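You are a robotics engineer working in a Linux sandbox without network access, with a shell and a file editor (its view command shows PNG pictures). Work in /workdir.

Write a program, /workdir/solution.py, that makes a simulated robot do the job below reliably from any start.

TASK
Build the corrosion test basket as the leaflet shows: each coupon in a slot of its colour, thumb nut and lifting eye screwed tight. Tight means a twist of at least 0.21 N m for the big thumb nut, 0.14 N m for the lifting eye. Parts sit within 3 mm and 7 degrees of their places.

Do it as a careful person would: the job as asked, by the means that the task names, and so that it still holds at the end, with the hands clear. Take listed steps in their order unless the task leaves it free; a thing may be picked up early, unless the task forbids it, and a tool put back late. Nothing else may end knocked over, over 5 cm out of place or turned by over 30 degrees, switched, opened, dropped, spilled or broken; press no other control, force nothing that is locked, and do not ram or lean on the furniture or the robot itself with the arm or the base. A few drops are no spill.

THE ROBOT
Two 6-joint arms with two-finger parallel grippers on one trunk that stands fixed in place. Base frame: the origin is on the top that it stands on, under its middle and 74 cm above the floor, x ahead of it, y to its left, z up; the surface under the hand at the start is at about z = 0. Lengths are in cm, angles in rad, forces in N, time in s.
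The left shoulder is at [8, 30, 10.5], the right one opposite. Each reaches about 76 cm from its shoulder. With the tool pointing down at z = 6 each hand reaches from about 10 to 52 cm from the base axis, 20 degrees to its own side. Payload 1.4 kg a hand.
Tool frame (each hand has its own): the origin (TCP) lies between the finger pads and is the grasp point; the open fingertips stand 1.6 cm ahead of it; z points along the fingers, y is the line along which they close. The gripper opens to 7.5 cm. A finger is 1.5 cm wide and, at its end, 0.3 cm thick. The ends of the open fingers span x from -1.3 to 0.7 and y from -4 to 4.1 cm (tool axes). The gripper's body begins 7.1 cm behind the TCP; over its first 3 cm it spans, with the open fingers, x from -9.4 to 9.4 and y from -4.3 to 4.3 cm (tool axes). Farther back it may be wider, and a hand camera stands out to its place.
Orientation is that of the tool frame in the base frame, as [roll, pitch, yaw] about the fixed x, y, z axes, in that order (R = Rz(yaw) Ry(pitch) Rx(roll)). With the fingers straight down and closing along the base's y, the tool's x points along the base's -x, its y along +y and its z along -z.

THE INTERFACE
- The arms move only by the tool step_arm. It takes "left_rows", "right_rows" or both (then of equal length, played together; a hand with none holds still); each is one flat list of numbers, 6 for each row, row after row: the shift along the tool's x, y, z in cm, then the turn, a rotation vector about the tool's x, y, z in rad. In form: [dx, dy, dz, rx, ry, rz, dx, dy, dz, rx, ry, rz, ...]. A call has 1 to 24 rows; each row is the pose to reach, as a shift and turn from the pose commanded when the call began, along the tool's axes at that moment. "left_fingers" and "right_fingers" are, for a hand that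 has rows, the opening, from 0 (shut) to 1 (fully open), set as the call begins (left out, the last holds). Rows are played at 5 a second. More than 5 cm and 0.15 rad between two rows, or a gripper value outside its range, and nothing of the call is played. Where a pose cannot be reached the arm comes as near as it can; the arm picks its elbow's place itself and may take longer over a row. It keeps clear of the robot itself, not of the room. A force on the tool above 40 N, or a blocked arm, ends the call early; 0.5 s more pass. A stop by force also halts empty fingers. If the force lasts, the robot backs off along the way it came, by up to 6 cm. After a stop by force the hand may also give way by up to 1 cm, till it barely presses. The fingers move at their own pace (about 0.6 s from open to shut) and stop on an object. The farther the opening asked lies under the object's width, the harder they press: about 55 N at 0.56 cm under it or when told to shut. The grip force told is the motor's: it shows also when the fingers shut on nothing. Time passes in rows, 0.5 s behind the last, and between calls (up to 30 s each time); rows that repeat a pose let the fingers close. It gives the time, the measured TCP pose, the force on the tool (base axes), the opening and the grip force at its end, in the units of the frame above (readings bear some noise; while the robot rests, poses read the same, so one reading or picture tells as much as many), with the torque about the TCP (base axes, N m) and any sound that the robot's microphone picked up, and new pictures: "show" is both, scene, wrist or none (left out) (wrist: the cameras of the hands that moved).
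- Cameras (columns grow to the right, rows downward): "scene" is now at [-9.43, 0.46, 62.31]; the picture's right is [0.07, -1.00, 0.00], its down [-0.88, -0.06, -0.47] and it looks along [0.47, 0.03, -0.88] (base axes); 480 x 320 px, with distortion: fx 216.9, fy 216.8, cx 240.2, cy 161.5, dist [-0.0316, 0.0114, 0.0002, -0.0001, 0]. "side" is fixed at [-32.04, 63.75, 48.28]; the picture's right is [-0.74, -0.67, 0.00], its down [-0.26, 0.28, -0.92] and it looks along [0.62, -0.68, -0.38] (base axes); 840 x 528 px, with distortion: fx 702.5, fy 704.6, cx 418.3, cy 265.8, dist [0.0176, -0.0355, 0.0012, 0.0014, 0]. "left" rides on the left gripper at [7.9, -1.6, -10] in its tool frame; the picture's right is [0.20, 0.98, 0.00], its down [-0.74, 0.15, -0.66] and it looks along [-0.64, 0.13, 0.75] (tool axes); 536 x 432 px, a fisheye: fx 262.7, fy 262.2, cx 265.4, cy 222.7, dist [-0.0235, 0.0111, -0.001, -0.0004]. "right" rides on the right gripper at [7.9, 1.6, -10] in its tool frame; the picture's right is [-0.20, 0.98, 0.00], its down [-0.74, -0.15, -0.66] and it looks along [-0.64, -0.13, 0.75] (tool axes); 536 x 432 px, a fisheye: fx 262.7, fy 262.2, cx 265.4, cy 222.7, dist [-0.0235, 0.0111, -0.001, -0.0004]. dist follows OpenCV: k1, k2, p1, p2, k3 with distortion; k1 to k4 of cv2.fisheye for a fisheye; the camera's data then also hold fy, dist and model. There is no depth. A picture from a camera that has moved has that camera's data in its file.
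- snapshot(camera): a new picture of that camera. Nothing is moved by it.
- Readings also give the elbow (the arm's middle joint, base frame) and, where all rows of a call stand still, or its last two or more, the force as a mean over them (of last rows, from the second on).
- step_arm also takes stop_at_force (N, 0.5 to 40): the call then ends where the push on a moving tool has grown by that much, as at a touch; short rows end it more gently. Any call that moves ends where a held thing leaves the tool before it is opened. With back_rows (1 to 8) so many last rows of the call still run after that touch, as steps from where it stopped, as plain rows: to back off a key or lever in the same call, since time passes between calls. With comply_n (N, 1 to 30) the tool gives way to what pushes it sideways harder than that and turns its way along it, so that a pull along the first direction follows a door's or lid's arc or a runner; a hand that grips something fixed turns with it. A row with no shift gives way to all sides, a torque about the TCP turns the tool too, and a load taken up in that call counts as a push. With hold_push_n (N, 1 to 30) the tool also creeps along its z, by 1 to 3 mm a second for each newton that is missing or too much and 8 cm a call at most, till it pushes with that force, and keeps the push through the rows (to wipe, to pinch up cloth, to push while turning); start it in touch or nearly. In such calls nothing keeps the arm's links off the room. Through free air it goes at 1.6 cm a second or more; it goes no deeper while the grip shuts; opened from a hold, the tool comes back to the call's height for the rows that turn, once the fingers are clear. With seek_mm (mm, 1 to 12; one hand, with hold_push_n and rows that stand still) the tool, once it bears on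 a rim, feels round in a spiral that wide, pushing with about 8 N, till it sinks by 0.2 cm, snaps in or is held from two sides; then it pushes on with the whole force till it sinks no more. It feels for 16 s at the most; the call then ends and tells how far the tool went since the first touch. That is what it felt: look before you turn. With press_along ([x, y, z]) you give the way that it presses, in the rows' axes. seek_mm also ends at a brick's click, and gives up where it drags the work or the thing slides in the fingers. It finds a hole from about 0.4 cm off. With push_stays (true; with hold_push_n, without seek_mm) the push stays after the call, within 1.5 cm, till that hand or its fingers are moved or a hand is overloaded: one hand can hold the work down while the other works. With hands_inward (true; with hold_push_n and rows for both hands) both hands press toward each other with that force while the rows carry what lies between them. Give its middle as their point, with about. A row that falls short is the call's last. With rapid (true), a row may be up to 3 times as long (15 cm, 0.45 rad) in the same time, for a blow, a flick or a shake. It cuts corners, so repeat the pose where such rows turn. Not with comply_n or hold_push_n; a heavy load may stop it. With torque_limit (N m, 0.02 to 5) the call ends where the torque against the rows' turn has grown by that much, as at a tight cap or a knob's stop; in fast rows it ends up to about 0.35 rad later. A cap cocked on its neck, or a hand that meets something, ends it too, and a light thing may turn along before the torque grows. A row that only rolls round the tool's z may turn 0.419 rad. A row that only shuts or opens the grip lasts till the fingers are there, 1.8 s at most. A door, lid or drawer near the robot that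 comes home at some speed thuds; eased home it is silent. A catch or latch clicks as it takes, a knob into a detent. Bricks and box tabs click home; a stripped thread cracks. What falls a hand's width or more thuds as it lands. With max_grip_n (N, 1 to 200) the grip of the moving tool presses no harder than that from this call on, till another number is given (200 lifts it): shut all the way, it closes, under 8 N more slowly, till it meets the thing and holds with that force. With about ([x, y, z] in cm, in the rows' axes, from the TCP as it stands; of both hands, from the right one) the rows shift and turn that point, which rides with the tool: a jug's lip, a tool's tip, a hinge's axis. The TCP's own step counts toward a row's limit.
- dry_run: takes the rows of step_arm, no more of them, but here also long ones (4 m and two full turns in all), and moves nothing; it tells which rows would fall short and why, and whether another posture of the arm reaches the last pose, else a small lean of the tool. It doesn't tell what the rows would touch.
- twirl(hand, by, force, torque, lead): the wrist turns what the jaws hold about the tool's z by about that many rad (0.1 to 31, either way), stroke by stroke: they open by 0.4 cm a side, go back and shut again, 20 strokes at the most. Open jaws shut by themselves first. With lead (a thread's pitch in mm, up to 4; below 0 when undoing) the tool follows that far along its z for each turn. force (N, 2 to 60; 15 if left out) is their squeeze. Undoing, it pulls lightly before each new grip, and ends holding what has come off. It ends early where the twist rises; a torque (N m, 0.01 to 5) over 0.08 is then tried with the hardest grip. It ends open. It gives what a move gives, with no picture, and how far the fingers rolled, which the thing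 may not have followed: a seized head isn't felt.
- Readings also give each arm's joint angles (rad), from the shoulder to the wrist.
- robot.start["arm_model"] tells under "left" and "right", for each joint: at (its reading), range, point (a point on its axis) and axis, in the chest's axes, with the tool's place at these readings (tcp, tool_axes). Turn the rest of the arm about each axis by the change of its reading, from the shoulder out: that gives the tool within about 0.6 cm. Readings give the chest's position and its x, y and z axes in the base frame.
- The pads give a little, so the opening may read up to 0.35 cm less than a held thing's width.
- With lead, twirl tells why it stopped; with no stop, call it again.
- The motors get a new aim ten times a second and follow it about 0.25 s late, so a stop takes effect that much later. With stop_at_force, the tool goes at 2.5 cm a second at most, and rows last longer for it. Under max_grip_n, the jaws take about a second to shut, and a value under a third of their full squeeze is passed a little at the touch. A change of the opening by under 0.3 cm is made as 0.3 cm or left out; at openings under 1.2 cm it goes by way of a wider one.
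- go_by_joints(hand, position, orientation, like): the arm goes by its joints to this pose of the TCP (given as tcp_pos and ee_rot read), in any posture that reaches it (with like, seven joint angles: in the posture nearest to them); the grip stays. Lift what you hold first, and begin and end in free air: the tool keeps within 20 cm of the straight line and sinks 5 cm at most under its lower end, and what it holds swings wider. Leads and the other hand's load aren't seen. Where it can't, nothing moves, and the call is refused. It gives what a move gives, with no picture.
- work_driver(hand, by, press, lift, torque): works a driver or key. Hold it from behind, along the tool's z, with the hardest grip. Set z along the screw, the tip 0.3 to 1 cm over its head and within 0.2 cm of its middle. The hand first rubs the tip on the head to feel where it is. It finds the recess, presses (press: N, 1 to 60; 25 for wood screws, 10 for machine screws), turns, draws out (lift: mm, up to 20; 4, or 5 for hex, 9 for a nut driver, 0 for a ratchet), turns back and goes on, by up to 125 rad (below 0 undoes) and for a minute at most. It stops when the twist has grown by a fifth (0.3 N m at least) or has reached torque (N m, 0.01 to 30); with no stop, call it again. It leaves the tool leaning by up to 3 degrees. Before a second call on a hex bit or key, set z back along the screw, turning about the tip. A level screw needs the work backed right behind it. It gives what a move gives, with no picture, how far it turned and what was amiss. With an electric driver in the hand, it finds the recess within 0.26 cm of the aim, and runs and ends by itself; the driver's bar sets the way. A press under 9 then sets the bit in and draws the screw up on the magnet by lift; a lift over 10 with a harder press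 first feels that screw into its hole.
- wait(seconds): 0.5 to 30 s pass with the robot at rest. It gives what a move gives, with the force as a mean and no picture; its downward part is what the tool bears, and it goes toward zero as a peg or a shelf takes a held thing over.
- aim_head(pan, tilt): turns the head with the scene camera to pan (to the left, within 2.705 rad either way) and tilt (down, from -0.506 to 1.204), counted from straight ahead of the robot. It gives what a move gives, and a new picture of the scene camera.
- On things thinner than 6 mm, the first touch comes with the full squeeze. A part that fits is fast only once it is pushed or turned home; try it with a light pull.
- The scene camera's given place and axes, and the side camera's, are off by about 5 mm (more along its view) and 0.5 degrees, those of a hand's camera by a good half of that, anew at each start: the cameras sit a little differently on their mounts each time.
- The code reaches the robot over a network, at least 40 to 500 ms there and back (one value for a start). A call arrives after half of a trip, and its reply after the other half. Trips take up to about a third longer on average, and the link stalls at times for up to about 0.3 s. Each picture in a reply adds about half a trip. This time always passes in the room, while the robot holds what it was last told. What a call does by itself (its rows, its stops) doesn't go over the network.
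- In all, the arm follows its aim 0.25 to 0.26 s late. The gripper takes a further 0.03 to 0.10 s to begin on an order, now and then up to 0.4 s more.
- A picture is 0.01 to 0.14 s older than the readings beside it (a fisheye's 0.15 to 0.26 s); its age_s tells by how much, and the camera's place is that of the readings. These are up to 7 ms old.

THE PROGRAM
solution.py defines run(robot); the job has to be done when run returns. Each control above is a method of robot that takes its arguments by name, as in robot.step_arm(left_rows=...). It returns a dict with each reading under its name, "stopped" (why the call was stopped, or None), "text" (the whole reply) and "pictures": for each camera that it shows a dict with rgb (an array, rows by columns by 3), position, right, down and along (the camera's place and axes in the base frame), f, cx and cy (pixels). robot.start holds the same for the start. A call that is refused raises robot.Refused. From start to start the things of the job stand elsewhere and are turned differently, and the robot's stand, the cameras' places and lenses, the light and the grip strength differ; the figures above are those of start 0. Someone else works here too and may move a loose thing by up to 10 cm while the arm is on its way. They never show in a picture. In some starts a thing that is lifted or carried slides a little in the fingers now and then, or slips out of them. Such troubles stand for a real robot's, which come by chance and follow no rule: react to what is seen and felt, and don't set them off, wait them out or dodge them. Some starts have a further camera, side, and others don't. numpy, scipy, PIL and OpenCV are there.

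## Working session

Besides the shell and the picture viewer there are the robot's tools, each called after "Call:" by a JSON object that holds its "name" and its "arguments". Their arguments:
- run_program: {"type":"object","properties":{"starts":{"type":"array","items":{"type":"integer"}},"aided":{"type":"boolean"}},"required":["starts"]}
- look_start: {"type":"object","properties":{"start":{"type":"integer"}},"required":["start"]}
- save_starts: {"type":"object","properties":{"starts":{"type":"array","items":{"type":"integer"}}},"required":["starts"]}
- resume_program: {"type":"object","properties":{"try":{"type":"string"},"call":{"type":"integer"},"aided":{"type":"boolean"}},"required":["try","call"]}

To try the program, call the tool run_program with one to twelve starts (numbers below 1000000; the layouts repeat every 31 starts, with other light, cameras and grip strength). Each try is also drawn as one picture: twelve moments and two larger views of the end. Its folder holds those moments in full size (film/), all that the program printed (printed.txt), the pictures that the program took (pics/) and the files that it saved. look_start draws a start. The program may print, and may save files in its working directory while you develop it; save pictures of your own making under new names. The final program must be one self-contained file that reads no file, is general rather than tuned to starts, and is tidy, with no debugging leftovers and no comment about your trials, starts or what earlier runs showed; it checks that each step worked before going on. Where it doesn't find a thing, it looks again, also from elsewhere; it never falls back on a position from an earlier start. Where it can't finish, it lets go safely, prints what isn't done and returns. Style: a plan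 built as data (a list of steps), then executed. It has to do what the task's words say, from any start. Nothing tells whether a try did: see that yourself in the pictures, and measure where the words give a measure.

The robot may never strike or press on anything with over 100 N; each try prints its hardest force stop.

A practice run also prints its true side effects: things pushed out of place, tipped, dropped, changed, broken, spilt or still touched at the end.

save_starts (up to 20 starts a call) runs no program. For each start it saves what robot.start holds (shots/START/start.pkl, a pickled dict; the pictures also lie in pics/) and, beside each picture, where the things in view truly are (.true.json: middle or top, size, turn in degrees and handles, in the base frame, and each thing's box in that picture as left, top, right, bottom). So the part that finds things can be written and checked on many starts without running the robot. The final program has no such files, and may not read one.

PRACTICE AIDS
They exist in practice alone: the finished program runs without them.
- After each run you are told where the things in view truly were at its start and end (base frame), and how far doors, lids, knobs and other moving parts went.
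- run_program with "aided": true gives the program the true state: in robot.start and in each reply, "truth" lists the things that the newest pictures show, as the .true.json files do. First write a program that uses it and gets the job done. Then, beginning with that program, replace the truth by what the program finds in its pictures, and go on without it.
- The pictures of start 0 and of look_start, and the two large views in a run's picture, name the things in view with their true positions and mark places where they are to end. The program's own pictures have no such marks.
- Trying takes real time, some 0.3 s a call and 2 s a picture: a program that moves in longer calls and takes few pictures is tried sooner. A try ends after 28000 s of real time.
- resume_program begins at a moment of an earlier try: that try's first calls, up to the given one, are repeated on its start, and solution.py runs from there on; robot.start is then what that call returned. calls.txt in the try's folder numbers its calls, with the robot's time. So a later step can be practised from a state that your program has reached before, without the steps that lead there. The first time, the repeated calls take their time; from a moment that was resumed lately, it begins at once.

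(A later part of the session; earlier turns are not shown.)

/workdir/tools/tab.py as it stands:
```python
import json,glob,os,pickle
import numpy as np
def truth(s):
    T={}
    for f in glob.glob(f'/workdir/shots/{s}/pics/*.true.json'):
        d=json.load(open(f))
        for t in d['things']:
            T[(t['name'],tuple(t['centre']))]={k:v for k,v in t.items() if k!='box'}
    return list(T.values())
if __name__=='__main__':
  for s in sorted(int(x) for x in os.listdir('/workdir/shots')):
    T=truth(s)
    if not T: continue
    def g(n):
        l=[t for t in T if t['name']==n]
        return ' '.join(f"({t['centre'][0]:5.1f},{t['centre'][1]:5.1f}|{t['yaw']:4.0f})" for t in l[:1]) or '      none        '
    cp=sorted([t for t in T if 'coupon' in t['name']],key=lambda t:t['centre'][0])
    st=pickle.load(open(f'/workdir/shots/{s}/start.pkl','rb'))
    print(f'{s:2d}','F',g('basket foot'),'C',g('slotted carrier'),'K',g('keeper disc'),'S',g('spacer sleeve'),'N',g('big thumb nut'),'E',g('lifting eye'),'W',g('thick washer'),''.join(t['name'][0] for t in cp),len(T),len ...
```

```bash
cd /workdir && cat src/e1_parts.py src/e2_survey.py
```

```text
# ---------------------------------------------------------------- the parts
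# Each part has its origin in the middle of its underside, z up.

REDDER, BLUER, WARMER = (0.7, -0.7, 0), (-0.7, 0, 0.7), (0.7, 0, -0.7)
AXIS = np.zeros(3)
ROD_TOP = 14.8
SLOT_RADIUS, HOLE_RADIUS, PIN = 3.6, 4.6, polar(4.2, -PI / 2)
HOLE_ANGLES = (90 * DEG, 210 * DEG, 330 * DEG)
EYE_RING = 3.05


def finger_edges(gap):
    edges = []
    for side in (1, -1):
        corners = (FINGER_OUTLINE + [0, gap / 2, 0]) * [1, side, 1]
        for i, (count, trim) in enumerate(((8, 0.4), (7, 0.3), (1, 0), (3, 0.25), (10, 0.4))):
            edges.append(line(corners[i], corners[i + 1], None, count, trim))
    return np.concatenate(edges)


def hand_solids(gap):
    hulls = [ConvexHull((np.array(piece) + [0, gap / 2, 0]) * [1, side, 1]).equations * [1, 1, 1, -1]
             for piece in FINGER_PIECES for side in (1, -1)]
    return hulls + [block((-10, -6, -20), (1.2, 6, -6.6))]


def unhidden(eye, edges, *solids):
    edges = np.concatenate(edges)
    return edges[~hidden(eye, edges[:, :3], solids, 0.0)]


def rod_edges(eye, low=1.5):
    """The foot's rod from the height low up."""
    return np.r_[flanks(eye, AXIS, 0.4, low, ROD_TOP - 0.2, None, int(1.5 * (ROD_TOP - low)) + 2),
                 near_arc(eye, (0, 0, ROD_TOP), 0.36, None, 4, 0.55, far=True)]


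def foot_edges(eye):
    pin = [flanks(eye, PIN, 0.28, 1.2, 2.7, REDDER, 4), near_arc(eye, PIN + 1.2 * UP, 0.28, REDDER, 3, 0.6),
           near_arc(eye, PIN + 2.7 * UP, 0.27, REDDER, 4, 0.6, far=True)]
    plate = unhidden(eye, [ring((0, 0, 1.2), 5.98, RED, 60)] + pin, prism(0.55, 1.3, ROD_TOP))
    return np.r_[plate, rod_edges(eye)]


def carrier_marks():
    z, inner, outer, half = 1.83, 2.454, 4.747, 0.716
    mark = np.concatenate(
        [line((inner, -half, z), (outer, -half, z), dark(BLUE)), line((outer, half, z), (inner, half, z), dark(BLUE))]
        + [line((x, a, z), (x, b, z), dark(BLUE), 1) for x, a, b in
           ((outer, -half, -0.3), (outer, 0.3, half), (inner, half, 0.3), (inner, -0.3, -half))])
    return np.concatenate([placed(at(0, 0, 0, i * PI / 3), mark) for i in range(6)]
                          + [ring(polar(HOLE_RADIUS, a, z), 0.885, dark(GREY), 16) for a in HOLE_ANGLES]
                          + [ring(PIN + z * UP, 0.735, REDDER, 20), ring((0, 0, 1.8), 5.6, RED, 48)])


CARRIER_MARKS = carrier_marks()


def carrier_edges(eye):
    return np.r_[unhidden(eye, [CARRIER_MARKS], prism(1.3, 1.8, 3.65)), ring((0, 0, 3.6), 0.45, dark(GREY), 12)]


def keeper_edges(eye):
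    plate = [ring((0, 0, 0.8), 5.6, RED, 48)] + [ring(polar(HOLE_RADIUS, a, 0.8), 0.4, dark(GREY), 12) for a in HOLE_ANGLES]
    return np.r_[unhidden(eye, plate, prism(1.3, 0.8, 2.45)), ring((0, 0, 2.4), 0.45, dark(GREY), 12),
                 near_arc(eye, (0, 0, 2.4), 1.19, GREY, 6)]


def tube_edges(eye, radius, height, mix, bore):
    return np.r_[flanks(eye, AXIS, radius, 0, height, mix, max(1, int(2.5 * height))),
                 near_arc(eye, AXIS, radius, mix, 10), near_arc(eye, height * UP, radius, mix, 14, far=True),
                 ring(height * UP, bore, dark(GREY), 10)]


def sleeve_edges(eye):
    return tube_edges(eye, 0.9, 4.0, BLUER, 0.46)


def nut_edges(eye):
    return tube_edges(eye, 1.58, 1.3, dark(BLUE), 0.42)


def washer_edges(eye):
    return np.r_[ring(0.5 * UP, 1.25, GREY, 24), ring(0.5 * UP, 0.5, dark(GREY), 12)]


def guard_edges(eye):
    return np.r_[flanks(eye, AXIS, 0.49, 0.15, 7.0, None, 14), near_arc(eye, 0.05 * UP, 0.45, None, 5, 0.6),
                 near_arc(eye, 7.1 * UP, 0.49, GREY, 5), near_arc(eye, 8.0 * UP, 0.15, None, 1, 0.1, far=True)]


def coupon_edges(eye):
    """The edges of the coupon's outline."""
    half, centre = np.array([1.0, 0.15, 3.5]), 3.5 * UP
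    facing = lambda axis, sign: sign * (eye - centre)[axis] > half[axis]
    edges = []
    for along, a, b in ((0, 1, 2), (1, 2, 0), (2, 0, 1)):
        for sa in (1, -1):
            for sb in (1, -1):
                if facing(a, sa) != facing(b, sb):
                    middle, run = centre.copy(), np.eye(3)[along] * half[along]
                    middle[[a, b]] += sa * half[a], sb * half[b]
                    edges.append(line(middle - run, middle + run, None, (8, 1, 14)[along], 0.2))
    return np.concatenate(edges)


def eye_edges(eye):
    """The collar's outline, and the ring's: a hoop of round bar in the xz plane."""
    a = np.arange(28) * 2 * PI / 28
    radial, along = np.c_[np.cos(a), 0 * a, np.sin(a)], np.c_[-np.sin(a), 0 * a, np.cos(a)]
    core = EYE_RING * UP + 1.3 * radial
    outward = np.cross(along, eye - core)
    outward /= np.linalg.norm(outward, axis=1, keepdims=True)
    hoop = np.r_[edge_rows(core + 0.43 * outward, along, RED), edge_rows(core - 0.43 * outward, -along, RED)]
    face = block((-1.8, -0.45, 1.4), (1.8, 0.45, 2.4))
    collar = [flanks(eye, AXIS, 1.05, 0, 1.4, RED, 5), near_arc(eye, AXIS, 1.05, RED, 10, far=eye[2] < 0)]
    if eye[2] < 0:
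        collar[1][:, 3:6] *= -1
    return np.r_[unhidden(eye, [hoop], prism(1.15, -0.1, 1.75)), unhidden(eye, collar, face)]


def rack_edges(eye):
    corners = [(-12.75, -5.45, 2), (12.75, -5.45, 2), (12.75, 5.45, 2), (-12.75, 5.45, 2)]
    return np.concatenate([line(corners[i], corners[(i + 1) % 4], RED, count, 0.4)
                           for i, count in enumerate((40, 20, 40, 20))])


def cylinder(radius, low, high, x=0.0, y=0.0):
    """A block of a part's shape: middle x and y, half length, half width, corner radius, bottom and top."""
    return x, y, 0, 0, radius, low, high


def slab(half_length, half_width, low, high):
    return 0, 0, half_length, half_width, 0, low, high


KINDS = {
    "foot": (foot_edges, [cylinder(6, 0, 1.2), cylinder(0.3, 1.2, 2.7, *PIN[:2]), cylinder(0.4, 1.2, ROD_TOP)]),
    "carrier": (carrier_edges, [cylinder(5.6, 0, 1.8), cylinder(1.2, 1.8, 3.6)]),
    "sleeve": (sleeve_edges, [cylinder(0.9, 0, 4)]),
    "coupon": (coupon_edges, [slab(1, 0.15, 0, 7)]),
    "guard": (guard_edges, [cylinder(0.5, 0, 7.1), cylinder(0.3, 7.1, 8.1)]),
    "keeper": (keeper_edges, [cylinder(5.6, 0, 0.8), cylinder(1.2, 0.8, 2.4)]),
    "washer": (washer_edges, [cylinder(1.25, 0, 0.5)]),
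    "nut": (nut_edges, [cylinder(1.6, 0, 1.3)]),
    "eye": (eye_edges, [cylinder(1.05, 0, 1.6), slab(1.75, 0.44, 1.6, 4.8)]),
    "rack": (rack_edges, [slab(12.75, 5.45, 0, 2)]),
}
EYE_LYING = pose((0, 2.3, 1.38), (104 * DEG, 0, 0))


def distances(points, blocks):
    """Distance from each point to each block; a block's row is followed by its yaw."""
    x, y, half_x, half_y, radius, low, high, yaw = blocks.T
    dx, dy, z = points[..., 0, None] - x, points[..., 1, None] - y, points[..., 2, None]
    u, v = np.abs(dx * np.cos(yaw) + dy * np.sin(yaw)) - half_x, np.abs(dy * np.cos(yaw) - dx * np.sin(yaw)) - half_y
    level = np.hypot(np.maximum(u, 0), np.maximum(v, 0)) + np.minimum(np.maximum(u, v), 0) - radius
    upright = np.maximum(low - z, z - high)
    return np.hypot(np.maximum(level, 0), np.maximum(upright, 0)) + np.minimum(np.maximum(level, upright), 0)


class Thing:
    """A part or the rack. Its pose is kept relative to what bears it: another thing, a hand, or the bench (None)."""

    def __init__(self, name, kind, local, bearer=None):
        self.name, self.kind, self.local, self.bearer = name, kind, local, bearer
        self.edges, self.shape = KINDS[kind]
        self.sighted = False

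    @property
    def pose(self):
        return self.local if self.bearer is None else self.bearer.pose @ self.local

    @property
    def middle(self):
        return apply(self.pose, (self.shape[-1][-1] if self.kind != "foot" else 2) / 2 * UP)

    @property
    def root(self):
        return self.bearer.root if isinstance(self.bearer, Thing) else self

    def solids(self, T):
        return [solid_at(T, prism(r, low, high, x, y) if r else block((-hx, -hy, low), (hx, hy, high)))
                for x, y, hx, hy, r, low, high in self.shape]

    def blocks(self):
        T = self.pose
        if tilt_of(T) > 0.3:
            balls = self.balls()
            return [(*cylinder(r, z - r, z + r, x, y), 0) for (x, y, z), r in zip(apply(T, balls[:, :3]), 1.2 * balls[:, 3])]
        return [(*apply(T, (x, y, 0))[:2], hx, hy, r, low + T[2, 3], high + T[2, 3], yaw_of(T))
                for x, y, hx, hy, r, low, high in self.shape]

    def balls(self):
        """Balls along the rims of its blocks, in its own axes."""
        balls = []
        for x, y, hx, hy, r, low, high in self.shape:
            size = min(max(hy, r), (high - low) / 2, 0.9)
            count = 1 if r <= size else int(4 * r) + 2
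            plan = [polar(r - size, 2 * PI * i / count) for i in range(count)] if r else [(hx - size, 0, 0), (size - hx, 0, 0)]
            for z in np.linspace(low + size, high - size, int((high - low - 2 * size) / 1.2 + 1.8)):
                balls += [(x + px, y + py, z, size) for px, py, _ in plan]
        return np.array(balls)


# ---------------------------------------------------------------- finding things by their colours
# A colour is told by its brightness, redness and greenness, as logarithms and relative to the bench top.

PALETTE = {"bench": (0, 0, 0), "shade": (-0.4, 0, 0), "white": (0.55, 0.42, 0.22), "grey": (0.15, 0.31, 0.13),
           "dark": (-0.6, 0.33, 0.15), "blue": (-0.42, -0.5, -0.29), "purple": (-0.32, 0.35, -0.21),
           "warm": (0.1, 0.9, 0.45)}
# The height at which a thing shows its colours, its radius there, and the least share of each group of colours.
LOOKS = {
    "rack": (2.0, 5.4, [(0.6, "purple")]),
    "carrier": (1.8, 5.4, [(0.5, "white"), (0.08, "warm"), (0.9, "white", "warm", "grey", "dark")]),
    "foot": (1.2, 5.7, [(0.92, "white")]),
    "keeper": (0.8, 5.4, [(0.9, "grey")]),
    "sleeve": (2.0, 1.0, [(0.8, "blue")]),
    "nut": (0.8, 1.5, [(0.9, "dark")]),
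    "eye": (1.0, 1.9, [(0.55, "white", "grey"), (0.08, "white")]),
}
CELL, MAP_CORNER = 0.4, np.array([-10.0, -60.0])
MAP = np.stack(np.meshgrid(*[MAP_CORNER[i] + CELL * np.arange(n) for i, n in enumerate((200, 320))], indexing="ij"), -1)


def disc(radius):
    reach = np.arange(-int(radius / CELL), int(radius / CELL) + 1) * CELL
    return (np.hypot(*np.meshgrid(reach, reach)) <= radius).astype(np.uint8)


def cells_of(points):
    index = np.rint((np.asarray(points)[..., :2] - MAP_CORNER) / CELL).astype(int)
    return tuple(np.clip(index[..., i], 0, MAP.shape[i] - 1) for i in range(2))


class Survey:
    """A view with each pixel put to a colour of the palette, or marked as part of a known thing."""

    NAMES = list(PALETTE) + ["known"]

    def __init__(self, view):
        self.view = view
        logs = np.log(cv2.GaussianBlur(view.rgb, (0, 0), 0.5) + 4)
        rows, cols, inside = self.pixels_of(0.0)
        top = logs[rows, cols][inside]
        blueness = top[:, 2] - top[:, 0]
        bench = np.median(top[blueness > np.percentile(blueness, 97) - 0.15], 0)
        red, green, blue = np.moveaxis(logs - bench, -1, 0)
        tones = np.stack([green, red - blue, green - blue], -1)
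        misfit = (((tones[:, :, None] - list(PALETTE.values())) * [0.55, 1, 1.3]) ** 2).sum(-1)
        self.colours = misfit.argmin(-1).astype(np.uint8)

    def pixels_of(self, height):
        uv = self.view.project(np.dstack([MAP, np.full(MAP.shape[:2], height)]))
        rows, cols = (np.clip(np.rint(uv[..., 1 - i]).astype(int), 0, self.view.rgb.shape[i] - 1) for i in range(2))
        return rows, cols, self.view.inside(uv)

    def explain(self, blocks, margin=0.7):
        """Marks the pixels that these blocks cover."""
        for x, y, half_x, half_y, radius, low, high, yaw in blocks:
            rim = np.array([polar(1, (i + 0.5) * PI / 8) for i in range(16)])
            rim = rim * (radius + margin) + np.sign(rim) * [half_x, half_y, 0]
            uv = self.view.project(apply(at(x, y, 0, yaw), np.r_[rim + low * UP, rim + (high + margin) * UP]))
            cv2.fillConvexPoly(self.colours, cv2.convexHull(np.rint(uv).astype(np.int32)), self.NAMES.index("known"))

    def mask(self, height, *names):
        """The map's cells that show one of these colours."""
        rows, cols, inside = self.pixels_of(height)
        return np.isin(self.colours[rows, cols], [self.NAMES.index(name) for name in names]) & inside

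    def share(self, height, radius, *names):
        kernel = disc(radius).astype(np.float32)
        return cv2.filter2D(self.mask(height, *names).astype(np.float32), -1, kernel / kernel.sum())

    def likeness(self, kind):
        """How much each cell looks like a thing of this kind with bare bench around it."""
        height, radius, groups = LOOKS[kind]
        within = np.prod([np.minimum(self.share(height, radius, *names) / least, 1) for least, *names in groups], 0)
        middle = self.share(height, radius + 0.5, *{name for _, *names in groups for name in names})
        if kind == "rack":
            return within * middle
        inner, outer = disc(radius + 1.0).sum(), disc(radius + 2.6).sum()
        bare = [self.share(height, radius + more, "bench", "shade", "blue", "known") for more in (1.0, 2.6)]
        around = (bare[1] * outer - bare[0] * inner) / (outer - inner)
        return within * (0.7 + 0.3 * middle) * np.clip((around - 0.4) / 0.5, 0.2, 1)

    def candidates(self, kind, count=4):
        """Places where a thing of this kind may stand, the likeliest first, with their likeness."""
        likeness, found = self.likeness(kind) * (MAP[..., 0] < 62) * (np.abs(MAP[..., 1]) < 50), []
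        while len(found) < count and likeness.max() > 0.1:
            cell = np.unravel_index(likeness.argmax(), likeness.shape)
            found.append((self.rack_at(MAP[cell]) if kind == "rack" else at(*MAP[cell]), likeness[cell]))
            likeness[np.linalg.norm(MAP - MAP[cell], axis=2) < 2 * LOOKS[kind][1] + 1] = 0
        return found

    def rack_at(self, xy):
        purple = cv2.morphologyEx(self.mask(2.0, "purple").astype(np.uint8), cv2.MORPH_OPEN, disc(0.5))
        patches = cv2.connectedComponents(cv2.morphologyEx(purple, cv2.MORPH_CLOSE, disc(2.0)))[1]
        points = MAP[(patches == patches[cells_of(xy)]) & (purple > 0)]
        middle, (length, width), degrees = cv2.minAreaRect(np.r_[points, [xy]].astype(np.float32))
        return at(*middle, 0, wrap(degrees * DEG + (PI / 2 if width > length else 0), PI))

    def is_bare(self, xy):
        return self.share(0.8, 1.2, "bench", "shade")[cells_of(xy)] > 0.95

    def clutter(self):
        """Each cell's distance from whatever stands on the bench, ahead of the robot, and is not known."""
        taken = self.mask(0.0, *self.NAMES[2:-1]) & (MAP[..., 0] > 16)
        taken = cv2.morphologyEx(taken.astype(np.uint8), cv2.MORPH_OPEN, disc(0.9))
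        return CELL * cv2.distanceTransform(1 - taken, cv2.DIST_L2, 5)
```

```bash
cd /workdir && cat src/f_arm.py src/g_bench.py
```

```text
# ---------------------------------------------------------------- calibration and motion

class Trouble(Exception):
    """A step did not work out."""


class Calibration:
    """A Kalman filter over both arms' errors and the places of the large things that their cameras see.

    An arm has six joint offsets, three joint compliances and six errors of its camera's mount."""

    ARM_SPREAD = np.r_[[1.5 * DEG] * 6, 0.1 * DEG, 0.15 * DEG, 0.6 * DEG, 0.16, 0.16, 0.32, [0.004] * 3]
    ARM_MEAN = np.r_[[0] * 6, 0.08 * DEG, 0.1 * DEG, 0.7 * DEG, [0] * 6]
    PLAY = np.diag(np.square([0.09, 0.09, 0.07, 0.003, 0.003, 0.003]))
    LANDMARKS = ("foot", "carrier", "keeper", "rack")

    def __init__(self):
        self.slots = {"left": np.arange(15), "right": np.arange(15, 30)}
        self.slots.update({name: 30 + 3 * i + np.arange(3) for i, name in enumerate(self.LANDMARKS)})
        self.state = np.r_[self.ARM_MEAN, self.ARM_MEAN, np.zeros(12)]
        self.covariance = np.diag(np.r_[self.ARM_SPREAD, self.ARM_SPREAD, np.ones(12)] ** 2)

    def joint_errors(self, side, q, state=None):
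        x = (self.state if state is None else state)[self.slots[side]]
        return x[:6] + (x[6:9] * gravity_torques(q)) @ np.eye(6)[1:4]

    def mount_error(self, side, state=None):
        x = (self.state if state is None else state)[self.slots[side]]
        return pose(x[9:12], x[12:])

    def landmark(self, name, state=None):
        x, y, yaw = (self.state if state is None else state)[self.slots[name]]
        return at(x, y, 0, yaw)

    def put(self, name, T, spread=(1.0, 1.0, 0.3)):
        """Starts afresh with a landmark that is new or has moved."""
        slot = self.slots[name]
        self.state[slot] = T[0, 3], T[1, 3], yaw_of(T)
        self.covariance[slot, :] = self.covariance[:, slot] = 0
        self.covariance[slot, slot] = np.square(spread)

    def jacobian(self, predict, slots):
        back, J = inv(predict(self.state)), np.zeros((6, len(self.state)))
        for i in slots:
            J[:, i] = twist(back @ predict(self.state + 1e-5 * (np.arange(len(self.state)) == i))) / 1e-5
        return J

    def update(self, predict, slots, seen, information, noise, gate=60.0):
        """Takes in that the pose predict(state) was seen; False, and no change, where the two cannot agree."""
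        noise = np.linalg.inv(information + 1e-3 * np.eye(6)) + noise
        before = self.state
        for _ in range(2):
            J = self.jacobian(predict, slots)
            surprise = twist(inv(predict(self.state)) @ seen) + J @ (self.state - before)
            expected = J @ self.covariance @ J.T + noise
            gain = self.covariance @ J.T @ np.linalg.inv(expected)
            self.state = before + gain @ surprise
        if surprise @ np.linalg.solve(expected, surprise) > gate:
            self.state = before
            return False
        self.covariance = self.covariance - gain @ expected @ gain.T
        return True


class Arm:
    """One arm. Poses given to it and told by it are true ones: the calibration is applied here."""

    FRICTION = np.array([5, 9, 10, 10, 9, 6]) * 1e-3
    DITHER = np.array([5, 10, -12, 12, 10, 8]) * 1e-3
    STIFFNESS = np.array([80, 80, 80, 10, 10, 10])
    OPEN = 7.5

    def __init__(self, robot, side, calibration):
        self.robot, self.side, self.calibration = robot, side, calibration
        self.take_in(robot.start)
        self.mount = inv(forward(side, self.read)) @ View(robot.start["pictures"][side]).pose
        self.aim, self.aim_known = self.read, False
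        self.droop, self.load, self.parked = np.zeros(6), 0.0, False

    def take_in(self, reply):
        T = np.eye(4)
        T[:3, :3] = Rotation.from_euler("xyz", reply[self.side + "_ee_rot"]).as_matrix()
        T[:3, 3] = reply[self.side + "_tcp_pos"]
        self.read = inverse(self.side, T)
        self.gap = reply[self.side + "_finger_gap"]
        self.force = np.array(reply[self.side + "_ft_force"])
        self.torque = np.array(reply[self.side + "_wrist_torque"])

    @property
    def joints(self):
        return self.read + self.calibration.joint_errors(self.side, self.read)

    @property
    def pose(self):
        return forward(self.side, self.joints)

    def camera(self, state=None):
        q = self.read + self.calibration.joint_errors(self.side, self.read, state)
        return forward(self.side, q) @ self.mount @ self.calibration.mount_error(self.side, state)

    def look(self):
        view = View(self.robot.snapshot(camera=self.side)["pictures"][self.side])
        view.pose = self.camera()
        return view

    def reading_for(self, q):
        return q - self.calibration.joint_errors(self.side, q)

    def slack(self, T):
        """How far the joints stay inside their limits at tool pose T (or a stack); below zero where it is out of reach."""
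        q = self.reading_for(inverse(self.side, T))
        return np.minimum(q - JOINT_LOW, JOINT_HIGH - q).min(-1)

    def solve(self, T):
        if self.slack(T) < -0.02:
            raise Trouble(f"the {self.side} arm cannot reach a pose")
        return inverse(self.side, T)

    def play(self, commands, opening=None, **options):
        """Sends joint commands as rows, with more rows between where a step would be too long."""
        rows, last = [], self.aim
        for q in np.clip(commands, JOINT_LOW + 0.002, JOINT_HIGH - 0.002):
            step = twist(inv(forward(self.side, last)) @ forward(self.side, q))
            count = int(max(norm(step[:3]) / 4.5, norm(step[3:]) / 0.135)) + 1
            rows += [last + (q - last) * (i + 1) / count for i in range(count)]
            last = q
        if opening is not None:
            options[self.side + "_fingers"] = float(np.clip(opening / self.OPEN, 0, 1))
        for first in range(0, len(rows), 24):
            chunk, back = rows[first:first + 24], inv(forward(self.side, self.aim))
            flat = [float(x) for T in forward(self.side, chunk) for x in twist(back @ T)]
            reply = self.robot.step_arm(**{self.side + "_rows": flat}, **options)
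            self.take_in(reply)
            self.aim = chunk[-1]
            if reply["stopped"]:
                self.aim, self.aim_known = self.read, False
                raise Trouble(f"the {self.side} arm was stopped: {reply['stopped']}")

    def command_for(self, path):
        """The joint commands under which the arm, with what it carries, rests at these true joint angles."""
        path = np.atleast_2d(path)
        heights = forward(self.side, (path[:, None] + 1e-4 * np.eye(7, 6)).reshape(-1, 6))[:, 2, 3].reshape(-1, 7)
        sag = self.load * (heights[:, :6] - heights[:, 6:]) / 1e-4 / 100 / self.STIFFNESS
        return self.reading_for(path) + sag + self.droop

    def follow(self, path, **options):
        """Goes through true joint angles, leading each joint by what its friction holds back."""
        wanted = self.command_for(path)
        led = wanted + self.FRICTION * np.clip(np.diff(np.r_[[self.joints], path], axis=0) / 0.001, -1, 1)
        self.play(np.r_[led, led[-1:], wanted[-1:]], **options)

    def straight(self, T, start=None, pace=1.5, **options):
        """Moves the tool along a straight line, pace cm a row."""
        start = self.pose if start is None else start
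        step = twist(inv(start) @ T)
        count = int(max(norm(step[:3]) / pace, norm(step[3:]) / (0.05 * pace))) + 1
        self.follow([self.solve(between(start, T, (i + 1) / count)) for i in range(count)], **options)

    def miss(self, T, point):
        """How far a point that rides with the tool is from where tool pose T would have it."""
        return apply(self.pose, point) - apply(T, point)

    def settle(self, T, point=AXIS, within=0.07, tries=3):
        """Shakes the joints out of their friction, ever less, until the point is where tool pose T has it."""
        wanted = self.solve(T)
        for attempt in range(tries + (not self.aim_known)):
            askew = norm(twist(inv(T) @ self.pose)[3:])
            if self.aim_known and norm(self.miss(T, point) * [1, 1, 0.5]) < within and askew < 0.2 * within:
                return
            shakes = [size * (-1) ** i * self.DITHER for i, size in enumerate(np.linspace(2.4, 0.6, 7))] + [0]
            self.play([self.command_for(wanted)[0] + shake for shake in shakes])
            if self.aim_known:
                self.droop = np.clip(self.droop + 0.6 * (wanted - self.joints), -0.04, 0.04)
            else:
                self.aim, self.aim_known, self.droop = self.read, True, np.zeros(6)

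    def fingers(self, opening, force=200, rows=3):
        self.play([self.aim] * rows, opening, max_grip_n=force)


# ---------------------------------------------------------------- what is on the bench

RACK_SEATS = {
    **{f"coupon {i + 1}": ("coupon", at(4.2 * i - 10.5, 3.1, 0.4, PI / 2)) for i in range(6)},
    **{f"guard rod {i + 1}": ("guard", at(2.1 + 4.2 * i, -3.1, 0.4)) for i in range(3)},
    "washer": ("washer", at(-10.5, -3.1, 2.8)),
}
# The bench top, the robot's mast and the arms' bases.
FIXTURES = [(*cylinder(200, -5, 0), 0), (*cylinder(5.4, 0, 5.5), 0), (*cylinder(4.4, 0, 12), 0),
            (*cylinder(3.2, 0, 60, -1.0), 0)] + [(*cylinder(5.0, 0, 15, x, y), 0) for x, y, _ in SHOULDERS.values()]
CLUTTER_HEIGHT = 17.0
PARKED = np.array([1.5, 0.0, 1.35, 1.3, 0, 0])
JOINT_LEVERS = np.array([45, 45, 40, 25, 20, 14])


class Bench:
    """The arms, the things as last seen, and ways to move among them."""

    def __init__(self, robot):
        self.robot = robot
        self.calibration = Calibration()
        self.arms = {side: Arm(robot, side, self.calibration) for side in SHOULDERS}
        self.things = {}
        self.clutter = np.full(MAP.shape[:2], 99.0)
        self.random = np.random.default_rng(0)

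    def add(self, name, T):
        """Notes a thing that stands on the bench, roughly at T."""
        thing = self.things.setdefault(name, Thing(name, name, T))
        thing.local, thing.bearer, thing.sighted = T, None, False
        if name in Calibration.LANDMARKS:
            self.calibration.put(name, T)
        if name == "rack" and "washer" not in self.things:
            self.things.update({part: Thing(part, kind, seat, thing) for part, (kind, seat) in RACK_SEATS.items()})
        return thing

    def borne_by(self, bearer):
        return [thing for thing in self.things.values() if thing.bearer is bearer]

    def family(self, thing):
        return [thing] + [member for child in self.borne_by(thing) for member in self.family(child)]

    def load_of(self, arm):
        return [member for held in self.borne_by(arm) for member in self.family(held)]

    def obstacles(self, but=()):
        standing = [thing for thing in self.things.values() if thing not in but and thing.root.bearer is None]
        return np.array(FIXTURES + [row for thing in standing for row in thing.blocks()])

    def balls(self, arm, gap):
        """The hand and what it holds as balls in the tool's axes."""
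        balls = [hand_balls(arm.side, gap)]
        for thing in self.load_of(arm):
            own = thing.balls()
            balls.append(np.c_[apply(inv(arm.pose) @ thing.pose, own[:, :3]), own[:, 3]])
        return np.concatenate(balls)

    def room(self, poses, balls, blocks):
        """For each pose, how far each ball stays from the blocks and the clutter."""
        points = balls[:, :3] @ np.swapaxes(poses[:, :3, :3], 1, 2) + poses[:, None, :3, 3]
        low, high = points.min((0, 1)) - 5, points.max((0, 1)) + 5
        size = blocks[:, 2:5].sum(1)[:, None]
        near = ((blocks[:, :2] + size > low[:2]) & (blocks[:, :2] - size < high[:2])).all(1) & (blocks[:, 6] > low[2])
        free = np.hypot(self.clutter[cells_of(points)], np.maximum(points[..., 2] - CLUTTER_HEIGHT, 0))
        if near.any():
            free = np.minimum(free, distances(points.astype(np.float32), blocks[near].astype(np.float32)).min(2))
        return free - balls[:, 3]

    def route(self, arm, goal, gap, margin):
        """Joint angles to pass on the way to the tool pose goal: straight there, or by way of places higher up."""
        balls, blocks = self.balls(arm, gap), self.obstacles()
        first, last = arm.joints, arm.solve(goal)
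        ends = forward(arm.side, [first, last])
        room = self.room(ends, balls, blocks)

        def free(a, b):
            count = int(norm((b - a) * JOINT_LEVERS) / 1.0) + 2
            poses = forward(arm.side, np.linspace(a, b, count))
            away = np.linalg.norm(poses[:, None, :3, 3] - ends[:, :3, 3], axis=2)
            needed = np.minimum(margin, (np.minimum(room, 1.0).min(1) - 0.2 + 0.2 * away).min(1))
            return all((self.room(poses[i::4], balls, blocks).min(1) >= needed[i::4]).all() for i in range(min(4, count)))

        def above(T, q, rise):
            for lean in (0, 10, 20, 30, 45, 60):
                raised = moved(T, rise * UP)
                raised[:3, :3] = pose(rotvec=polar(lean * DEG, q[0] - PI / 2))[:3, :3] @ T[:3, :3]
                if arm.slack(raised) > 0.05:
                    return [inverse(arm.side, raised)]
            return []

        def anywhere(q):
            turn = q[0] + self.random.normal(0, 0.3)
            place = SHOULDERS[arm.side] + polar(self.random.uniform(18, 42), turn, self.random.uniform(4, 20))
            T = tool(place, turn + self.random.uniform(-1, 1), self.random.uniform(0.3, 0.9))
            return [inverse(arm.side, T)] if arm.slack(T) > 0.05 else []

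        if free(first, last):
            return [last]
        outs, ins = [first], [last]
        for rise in (2, 4, 7, 11, 16, 22) + (None,) * 60:
            for near, far, T in ((outs, ins, ends[0]), (ins, outs, ends[1])):
                for q in above(T, near[0], rise) if rise else anywhere(near[0]):
                    parent = next((way for way in near if free(way[-6:], q)), None)
                    if parent is None:
                        continue
                    near.append(np.r_[parent, q])
                    for other in far:
                        if free(q, other[-6:]):
                            a, b = (near[-1], other) if near is outs else (other, near[-1])
                            return list(a.reshape(-1, 6)[1:]) + list(b.reshape(-1, 6)[::-1])
        raise Trouble(f"the {arm.side} arm finds no free way")

    def go(self, arm, goal, opening=None, margin=2.2):
        """Brings the tool to the pose goal, clear of everything, with the other arm out of the way."""
        for other in self.arms.values():
            if other is not arm:
                self.park(other)
        self.travel(arm, goal, opening, margin)

    def travel(self, arm, goal, opening, margin):
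        path, last = [], arm.joints
        for q in self.route(arm, goal, max(arm.gap, opening or 0), margin):
            count = int(norm((q - last) * JOINT_LEVERS) / (3.0 if arm.load > 8 else 5.5)) + 2
            path += list(last + np.outer(0.5 - 0.5 * np.cos(np.arange(1, count + 1) * PI / count), q - last))
            last = q
        arm.parked = False
        arm.follow(np.array(path), opening=opening)

    def park(self, arm):
        if not arm.parked:
            self.travel(arm, forward(arm.side, PARKED * [1 if arm.side == "left" else -1, 1, 1, 1, 1, 1]), None, 3.0)
            arm.parked = True
```

```bash
cd /workdir && cat src/h_plan.py src/k_job.py dev/p1.py dev/lib.py dev/s2.py
```

```text
# ---------------------------------------------------------------- choosing grips

PAD = np.array([0.05, 0.0, 1.1])
YAWS = np.arange(24) * 15 * DEG


class Handle:
    """The ways to hold a kind of part: one for each lean and yaw of the tool, with the pads on the part's axis.

    tip is the height of the fingertips on the part; keyed parts are held at these yaws only;
    a part looks the same when turned by symmetry steps of yaw."""

    def __init__(self, kind, tip, width, weight, symmetry=1, keyed=range(24), leans=range(-30, 51, 10)):
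        self.width, self.weight, self.symmetry = width, weight, symmetry
        self.hover = KINDS[kind][1][-1][-1] - tip + 1.2
        sink = lambda lean: 0 if kind == "eye" else 0.45 * np.cos(lean) + 0.62 * abs(np.sin(lean))
        self.holds = np.array([[tool((tip + sink(lean)) * UP, yaw, lean) @ pose(-PAD) for yaw in YAWS]
                               for lean in np.array(leans) * DEG])
        balls = hand_balls("left", width + 1.8)
        points = balls[:, :3] @ np.swapaxes(self.holds[..., :3, :3], -1, -2) + self.holds[..., None, :3, 3]
        room = distances(points, np.array(Thing(kind, kind, np.eye(4)).blocks())).min(-1) - balls[:, 3]
        self.usable = (room / needed_room(balls)).min(-1) > 0.7
        self.usable[:, [i for i in range(24) if i not in keyed]] = False


def needed_room(balls):
    """The fingertips may come closer to things than the rest of the hand."""
    return 0.12 + 0.07 * np.linalg.norm(balls[:, :3] - PAD, axis=1) * (balls[:, 2] < 0.5)


HANDLES = {
    "foot": Handle("foot", 10.5, 0.8, 12.3, 24),
    "carrier": Handle("carrier", 2.05, 2.4, 2.0, 24, leans=(-25, -20, -15, 0, 15, 30, 45)),
    "sleeve": Handle("sleeve", 2.3, 1.8, 0.0),
    "coupon": Handle("coupon", 5.4, 0.3, 0.3, 12, (0, 12), range(-30, 51, 5)),
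    "guard": Handle("guard", 5.6, 1.0, 0.4),
    "keeper": Handle("keeper", 1.05, 2.4, 1.0, 8),
    "washer": Handle("washer", -0.2, 2.5, 0.0),
    "nut": Handle("nut", 0.25, 3.2, 0.4),
    "eye": Handle("eye", EYE_RING, 3.5, 0.4, 1, (6, 18), [*range(-110, -39, 10), *range(40, 111, 10)]),
}
COLLAR = Handle("eye", 0.9, 2.1, 0.4, 1, (0, 12), range(-20, 31, 10))


class Grip:
    """An arm, the tool's pose in the part's axes, and where it is to put the part."""

    def __init__(self, merit, arm, hold, goal):
        self.merit, self.arm, self.hold, self.goal = merit, arm, hold, goal


class Planner:
    """Finds the arm and the grip that suit a part both where it is and where it is to go."""

    def __init__(self, bench):
        self.bench = bench

    def rate(self, arm, thing, T, rise, wanted, spare=1.8, handle=None):
        """The merit of each wanted hold on the thing at pose T, reached from rise cm above; 0 where it will not do."""
        handle = handle or HANDLES[thing.kind]
        tools, merits = T @ handle.holds[wanted], np.zeros(wanted.shape)
        slack = np.minimum(arm.slack(tools), arm.slack(moved(tools, rise * UP)))
        merit, reached = np.zeros(len(tools)), slack > 0.04
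        if reached.any():
            balls = hand_balls(arm.side, handle.width + spare)
            room = self.bench.room(tools[reached], balls, self.bench.obstacles(self.bench.family(thing)))
            ratio = room / needed_room(balls)
            tips, rest = ratio[:, balls[:, 2] > 0.5].min(1), ratio[:, balls[:, 2] <= 0.5].min(1)
            lean = np.arccos(-tools[reached, 2, 2])
            merit[reached] = (np.minimum(slack[reached] / 0.2, 1) + np.minimum(rest / 2, 1) + 0.6 - 0.5 * lean) \
                * (rest > 0.8) * (tips > 0.3)
        merits[wanted] = np.maximum(merit, 0)
        return merits

    def at_rest(self, arm, thing, T, wanted=True):
        handle = HANDLES[thing.kind]
        return self.rate(arm, thing, T, 3.0 if tilt_of(T) > 0.3 else handle.hover, handle.usable & wanted)

    def at_goal(self, arm, thing, goal, rise):
        """Merits at the goal, by the tool's lean and its yaw in the goal's axes."""
        handle = HANDLES[thing.kind]
        wanted = np.any([np.roll(handle.usable, i, 1) for i in range(0, 24, handle.symmetry)], 0)
        return self.rate(arm, thing, goal, rise, wanted, 0.9)

    @staticmethod
    def pair(arm, handle, picks, places, goal):
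        shifts = np.arange(0, 24, handle.symmetry)
        turned_places = np.array([np.roll(places, -shift, 1) for shift in shifts])
        least = np.minimum(picks, turned_places)
        merit = (least > 0) * (0.7 * least + 0.15 * (picks + turned_places))
        k, lean, yaw = np.unravel_index(merit.argmax(), merit.shape)
        return Grip(merit[k, lean, yaw], arm, handle.holds[lean, yaw], goal @ at(0, 0, 0, YAWS[shifts[k]]))

    def direct(self, thing, goal, rise):
        """The best grip for taking the thing straight to the goal, and the best merit at the goal alone."""
        grips, best_place = [], 0.0
        for arm in self.bench.arms.values():
            places = self.at_goal(arm, thing, goal, rise)
            picks = self.at_rest(arm, thing, thing.pose, places.any(1)[:, None])
            grips.append(self.pair(arm, HANDLES[thing.kind], picks, places, goal))
            best_place = max(best_place, places.max())
        return max(grips, key=lambda grip: grip.merit), best_place

    def free_places(self, radius, but):
        """Places between the arms where a thing of this radius can stand, and the room around it there."""
        places = np.array([(x, y, 0.5) for x in np.arange(12, 42, 1.5) for y in np.arange(-24, 24.1, 1.5)])
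        blocks = self.bench.obstacles(but)[1:]
        blocks[:, 5] = 0
        room = np.minimum(distances(places, blocks).min(1), self.bench.clutter[cells_of(places)] - 2) - radius
        return places[room > 1.2, :2], room[room > 1.2]

    def detour(self, thing, goal, rise):
        """The best grip for putting the thing down somewhere from where it can go straight to the goal."""
        handle, arms = HANDLES[thing.kind], list(self.bench.arms.values())
        picks = {arm: self.at_rest(arm, thing, thing.pose) for arm in arms}
        places = {arm: self.at_goal(arm, thing, goal, rise) for arm in arms}
        spots, room = self.free_places(max(thing.shape[0][4], 2.5), self.bench.family(thing))
        reach = np.array([np.linalg.norm(spots - shoulder[:2], axis=1) for shoulder in SHOULDERS.values()])
        order = np.argsort(np.maximum(reach.max(0), 38) - 2 * np.minimum(room, 6))
        resting, best, tried = moved(thing.pose, -thing.middle * [1, 1, 0]), Grip(0.0, None, None, None), []
        for spot in spots[order]:
            if len(tried) == 12 or best.merit > 1.8:
                break
            if all(norm(spot - other) > 5 for other in tried):
                tried.append(spot)
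                for T in (at(*spot, 0, yaw) @ resting for yaw in YAWS[::2]):
                    there = {arm: self.at_rest(arm, thing, T, (picks[arm] > 0) | places[arm].any(1)[:, None]) for arm in arms}
                    onward = max(self.pair(arm, handle, there[arm], places[arm], goal).merit for arm in arms)
                    for arm in arms:
                        merits = np.minimum(np.minimum(picks[arm], there[arm]), onward)
                        if merits.max() > best.merit:
                            best = Grip(merits.max(), arm, handle.holds.reshape(-1, 4, 4)[merits.argmax()], T)
        return best

    def stroke(self, thing, T, rise):
        """The best arm and hold for half turns of a part at T; the hold is the one in the middle of the stroke."""
        handle, grips = COLLAR if thing.kind == "eye" else HANDLES[thing.kind], []
        for arm in self.bench.arms.values():
            wanted = np.tile(handle.usable.any(1)[:, None], 24)
            merits = self.rate(arm, thing, T, rise, wanted, 5.2 - handle.width, handle)
            merits = np.min([np.roll(merits, shift, 1) for shift in range(-7, 8)], 0)
            grips.append(Grip(merits.max(), arm, handle.holds.reshape(-1, 4, 4)[merits.argmax()], T))
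        return max(grips, key=lambda grip: grip.merit)

    def rehearse(self, steps, station, limit):
        """The cost of the steps with the foot at this station; gives up at the limit."""
        things, cost = self.bench.things, 0.0
        before = [(thing, thing.local, thing.bearer) for thing in things.values()]
        things["foot"].local = station
        for step in steps:
            if cost >= limit:
                break
            thing = things[step.part]
            if step.action == "screw":
                merit = self.stroke(thing, station @ step.seat, 1.5).merit
            else:
                grip, at_goal = self.direct(thing, station @ step.seat, step.rise)
                merit = max(grip.merit, 0.45 * at_goal if thing.bearer is None else 0)
                thing.local, thing.bearer = step.seat, things["foot"]
            cost += (2.6 - merit) ** 2 if merit else 50
        for thing, local, bearer in before:
            thing.local, thing.bearer = local, bearer
        return cost

    def station(self, steps):
        """Where to build: a grip that moves the foot there, or None where it stands well as it is."""
        foot = self.bench.things["foot"]
        spots, room = self.free_places(6.0, [foot])
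        left, right = (np.linalg.norm(spots - shoulder[:2], axis=1) for shoulder in SHOULDERS.values())
        awkward = (np.maximum(left - 35, 0) + np.maximum(right - 32, 0) + np.maximum(26 - np.minimum(left, right), 0)
                   + np.maximum(18 - spots[:, 0], 0) + np.maximum(3 - room, 0))
        best, least, tried = None, self.rehearse(steps, foot.pose, np.inf) - 1.5, []
        for spot in spots[np.argsort(awkward)]:
            if len(tried) >= (5 if least < 10 else 14):
                break
            if all(norm(spot - other) > 3.5 for other in tried):
                tried.append(spot)
                options = []
                for station in (at(*spot, 0, yaw_of(foot.pose) + yaw) for yaw in YAWS[::2]):
                    grip = self.direct(foot, station, 5.5)[0]
                    if grip.merit:
                        options.append((0.3 * (2.6 - grip.merit) ** 2 + self.rehearse(steps[:1], station, np.inf), grip))
                for _, grip in sorted(options, key=lambda option: option[0])[:2]:
                    cost = 0.3 * (2.6 - grip.merit) ** 2 + self.rehearse(steps, grip.goal, least)
                    if cost < least:
                        best, least = grip, cost
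        return best, least


# ---------------------------------------------------------------- the plan

class Step:
    """One line of the leaflet. seat is the part's place on the foot; it first meets its guide at the height entry,
    and a pin or the rods' tips at the height catch. torque is the twist to which a screwed part is brought."""

    def __init__(self, action, part, seat=None, entry=ROD_TOP, catch=None, torque=None):
        self.action, self.part, self.seat, self.entry, self.catch, self.torque = action, part, seat, entry, catch, torque
        self.rise = None if seat is None else entry - seat[2, 3] + 0.8


def make_plan(coupon_for_slot):
    return [
        Step("stand", "foot"),
        Step("fit", "carrier", at(0, 0, 1.2), catch=2.7),
        Step("fit", "sleeve", at(0, 0, 4.8)),
        *[Step("fit", coupon, at(*polar(SLOT_RADIUS, i * PI / 3, 1.6), i * PI / 3), entry=3.0)
          for i, coupon in enumerate(coupon_for_slot)],
        *[Step("fit", f"guard rod {i + 1}", at(*polar(HOLE_RADIUS, angle, 1.6)), entry=3.0)
          for i, angle in enumerate(HOLE_ANGLES)],
        Step("fit", "keeper", at(0, 0, 8.8), catch=9.7),
        Step("fit", "washer", at(0, 0, 11.2)),
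        Step("fit", "nut", at(0, 0, 12.85)),
        Step("screw", "nut", at(0, 0, 11.7), torque=0.21),
        Step("fit", "eye", at(0, 0, 14.0)),
        Step("screw", "eye", at(0, 0, 13.0), torque=0.14),
    ]
exec(open('/workdir/dev/lib.py').read())
class R: pass
def world(s):
    r=R(); r.start=pickle.load(open(f'/workdir/shots/{s}/start.pkl','rb')); b=Bench(r); T=truth(s)
    for k in LOOKS:
        P=tpose(T,k)
        if k=='eye': P=P@at(0,0,0,PI/2)@EYE_LYING
        b.add(k,P)
    S=Survey(View(r.start['pictures']['scene'])); S.explain(b.obstacles()[len(FIXTURES):],2.5)
    taken=S.mask(0.,'white')&(MAP[...,0]>42)&(np.abs(MAP[...,1])<24)
    taken=cv2.morphologyEx(taken.astype(np.uint8),cv2.MORPH_OPEN,disc(1.3)); b.clutter=CELL*cv2.distanceTransform(1-taken,cv2.DIST_L2,5)
    return b
def desc(g,T):
    if not g.merit: return '-'
    G=T@g.hold; q=inverse(g.arm.side,G); lean=np.arcsin(-G[2,0])/DEG
    return f'{g.arm.side[0]}{g.merit:.1f}({lean:.0f})'
if __name__=='__main__':
  for s in map(int,sys.argv[1:]):
    b=world(s); P=Planner(b); steps=make_plan([f'coupon {i+1}' for i in range(6)])[1:]; t0=time.time(); foot=b.things['foot']
    g,c=P.station(steps); out=f'{s} t{time.time()-t0:.0f} cost {c:.1f} {foot.pose[:2,3]} '
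    if g: foot.local=g.goal; out+=f'-> {g.goal[:2,3]} {desc(g,g.goal)} '
    for st in steps:
        t=b.things[st.part]; goal=foot.pose@st.seat
        if st.action=='screw': g=P.stroke(t,goal,1.5); out+=' scr:'+desc(g,goal); continue
        g,_=P.direct(t,goal,st.rise); out+=' '+t.kind[:2]+':'
        if g.merit<1.2 and t.bearer is None:
            d=P.detour(t,goal,st.rise)
            if d.merit>g.merit: out+='via'+desc(d,t.pose); t.local=d.goal; g,_=P.direct(t,goal,st.rise)
        out+=desc(g,g.goal); t.local,t.bearer=st.seat,foot
    print(out,flush=True)
import sys,glob,pickle,os,time
sys.path.insert(0,'/workdir/tools')
exec(''.join(open(f).read() for f in sorted(glob.glob('/workdir/src/*.py'))))
from tab import truth
from PIL import Image
np.set_printoptions(precision=2,suppress=True,linewidth=170)
NAMES={'foot': 'basket foot', 'carrier': 'slotted carrier', 'keeper': 'keeper disc', 'sleeve': 'spacer sleeve', 'nut': 'big thumb nut', 'eye': 'lifting eye','rack':'thick washer'}
def tpose(T,k):
    l=[t for t in T if t['name']==NAMES[k]]
    if not l: return None
    t=l[0]
    if k=='rack': return at(*t['centre'][:2],0,(t['yaw']+90)*DEG)@at(10.5,3.1)
    return at(*t['centre'][:2],0,t['yaw']*DEG)
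exec(open('/workdir/dev/lib.py').read())
cases=[]
for f in sorted(glob.glob('/workdir/runs/014_*/survey.pkl')):
    d=pickle.load(open(f,'rb')); cases.append((f[-13:-11],d['parked']['scene'],[t for l in d['truth'].values() for t in l]))
if len(sys.argv)>1:
  for s in sorted(int(x) for x in os.listdir('/workdir/shots')):
    if truth(s): cases.append((s,pickle.load(open(f'/workdir/shots/{s}/start.pkl','rb'))['pictures']['scene'],truth(s)))
ims=[]
for s,pic,T in cases:
    t0=time.time(); S=Survey(View(pic)); out=f'{s} '; S.explain(FIXTURES[1:3])
    for k in LOOKS:
        c=S.candidates(k); P=tpose(T,k)
        if P is None: out+=f'| {k} ?'; continue
        e=[norm(x[0][:2,3]-P[:2,3]) for x in c]
        good=[i for i in range(len(c)) if e[i]<2.5]; bad=[c[i][1] for i in range(len(c)) if e[i]>=2.5]
        out+=f'| {k[:2]} '+(f'{"*"*good[0]}{e[good[0]]:.1f} {c[good[0]][1]:.2f}' if good else 'MISS')+f'/{max(bad+[0]):.2f}'
        if k=='rack' and c: out+=f' {wrap(yaw_of(c[0][0])-yaw_of(P))/DEG:.0f}'
        if good:
            things=[Thing(k,k,c[good[0]][0])]
            if k=='eye': things[0].local=things[0].local@pose((0,2.4,1.38),(1.8,0,0))
            if k=='rack': things+=[Thing(n,kk,seat,things[0]) for n,(kk,seat) in RACK_SEATS.items()]
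            S.explain([r for t in things for r in t.blocks()])
    print(out)
    if len(ims)<6:
        D=S.clutter()
        im=S.view.rgb[S.pixels_of(0.)[:2]].astype(np.uint8); im[(D>0)&(D<.5)]=(255,0,0); ims.append(cv2.resize(im[::-1,::-1],None,fx=1.5,fy=1.5))
Image.fromarray(np.concatenate([np.concatenate(ims[:3],1),np.concatenate(ims[3:6],1)])).save('/workdir/scratch/a.png')
```

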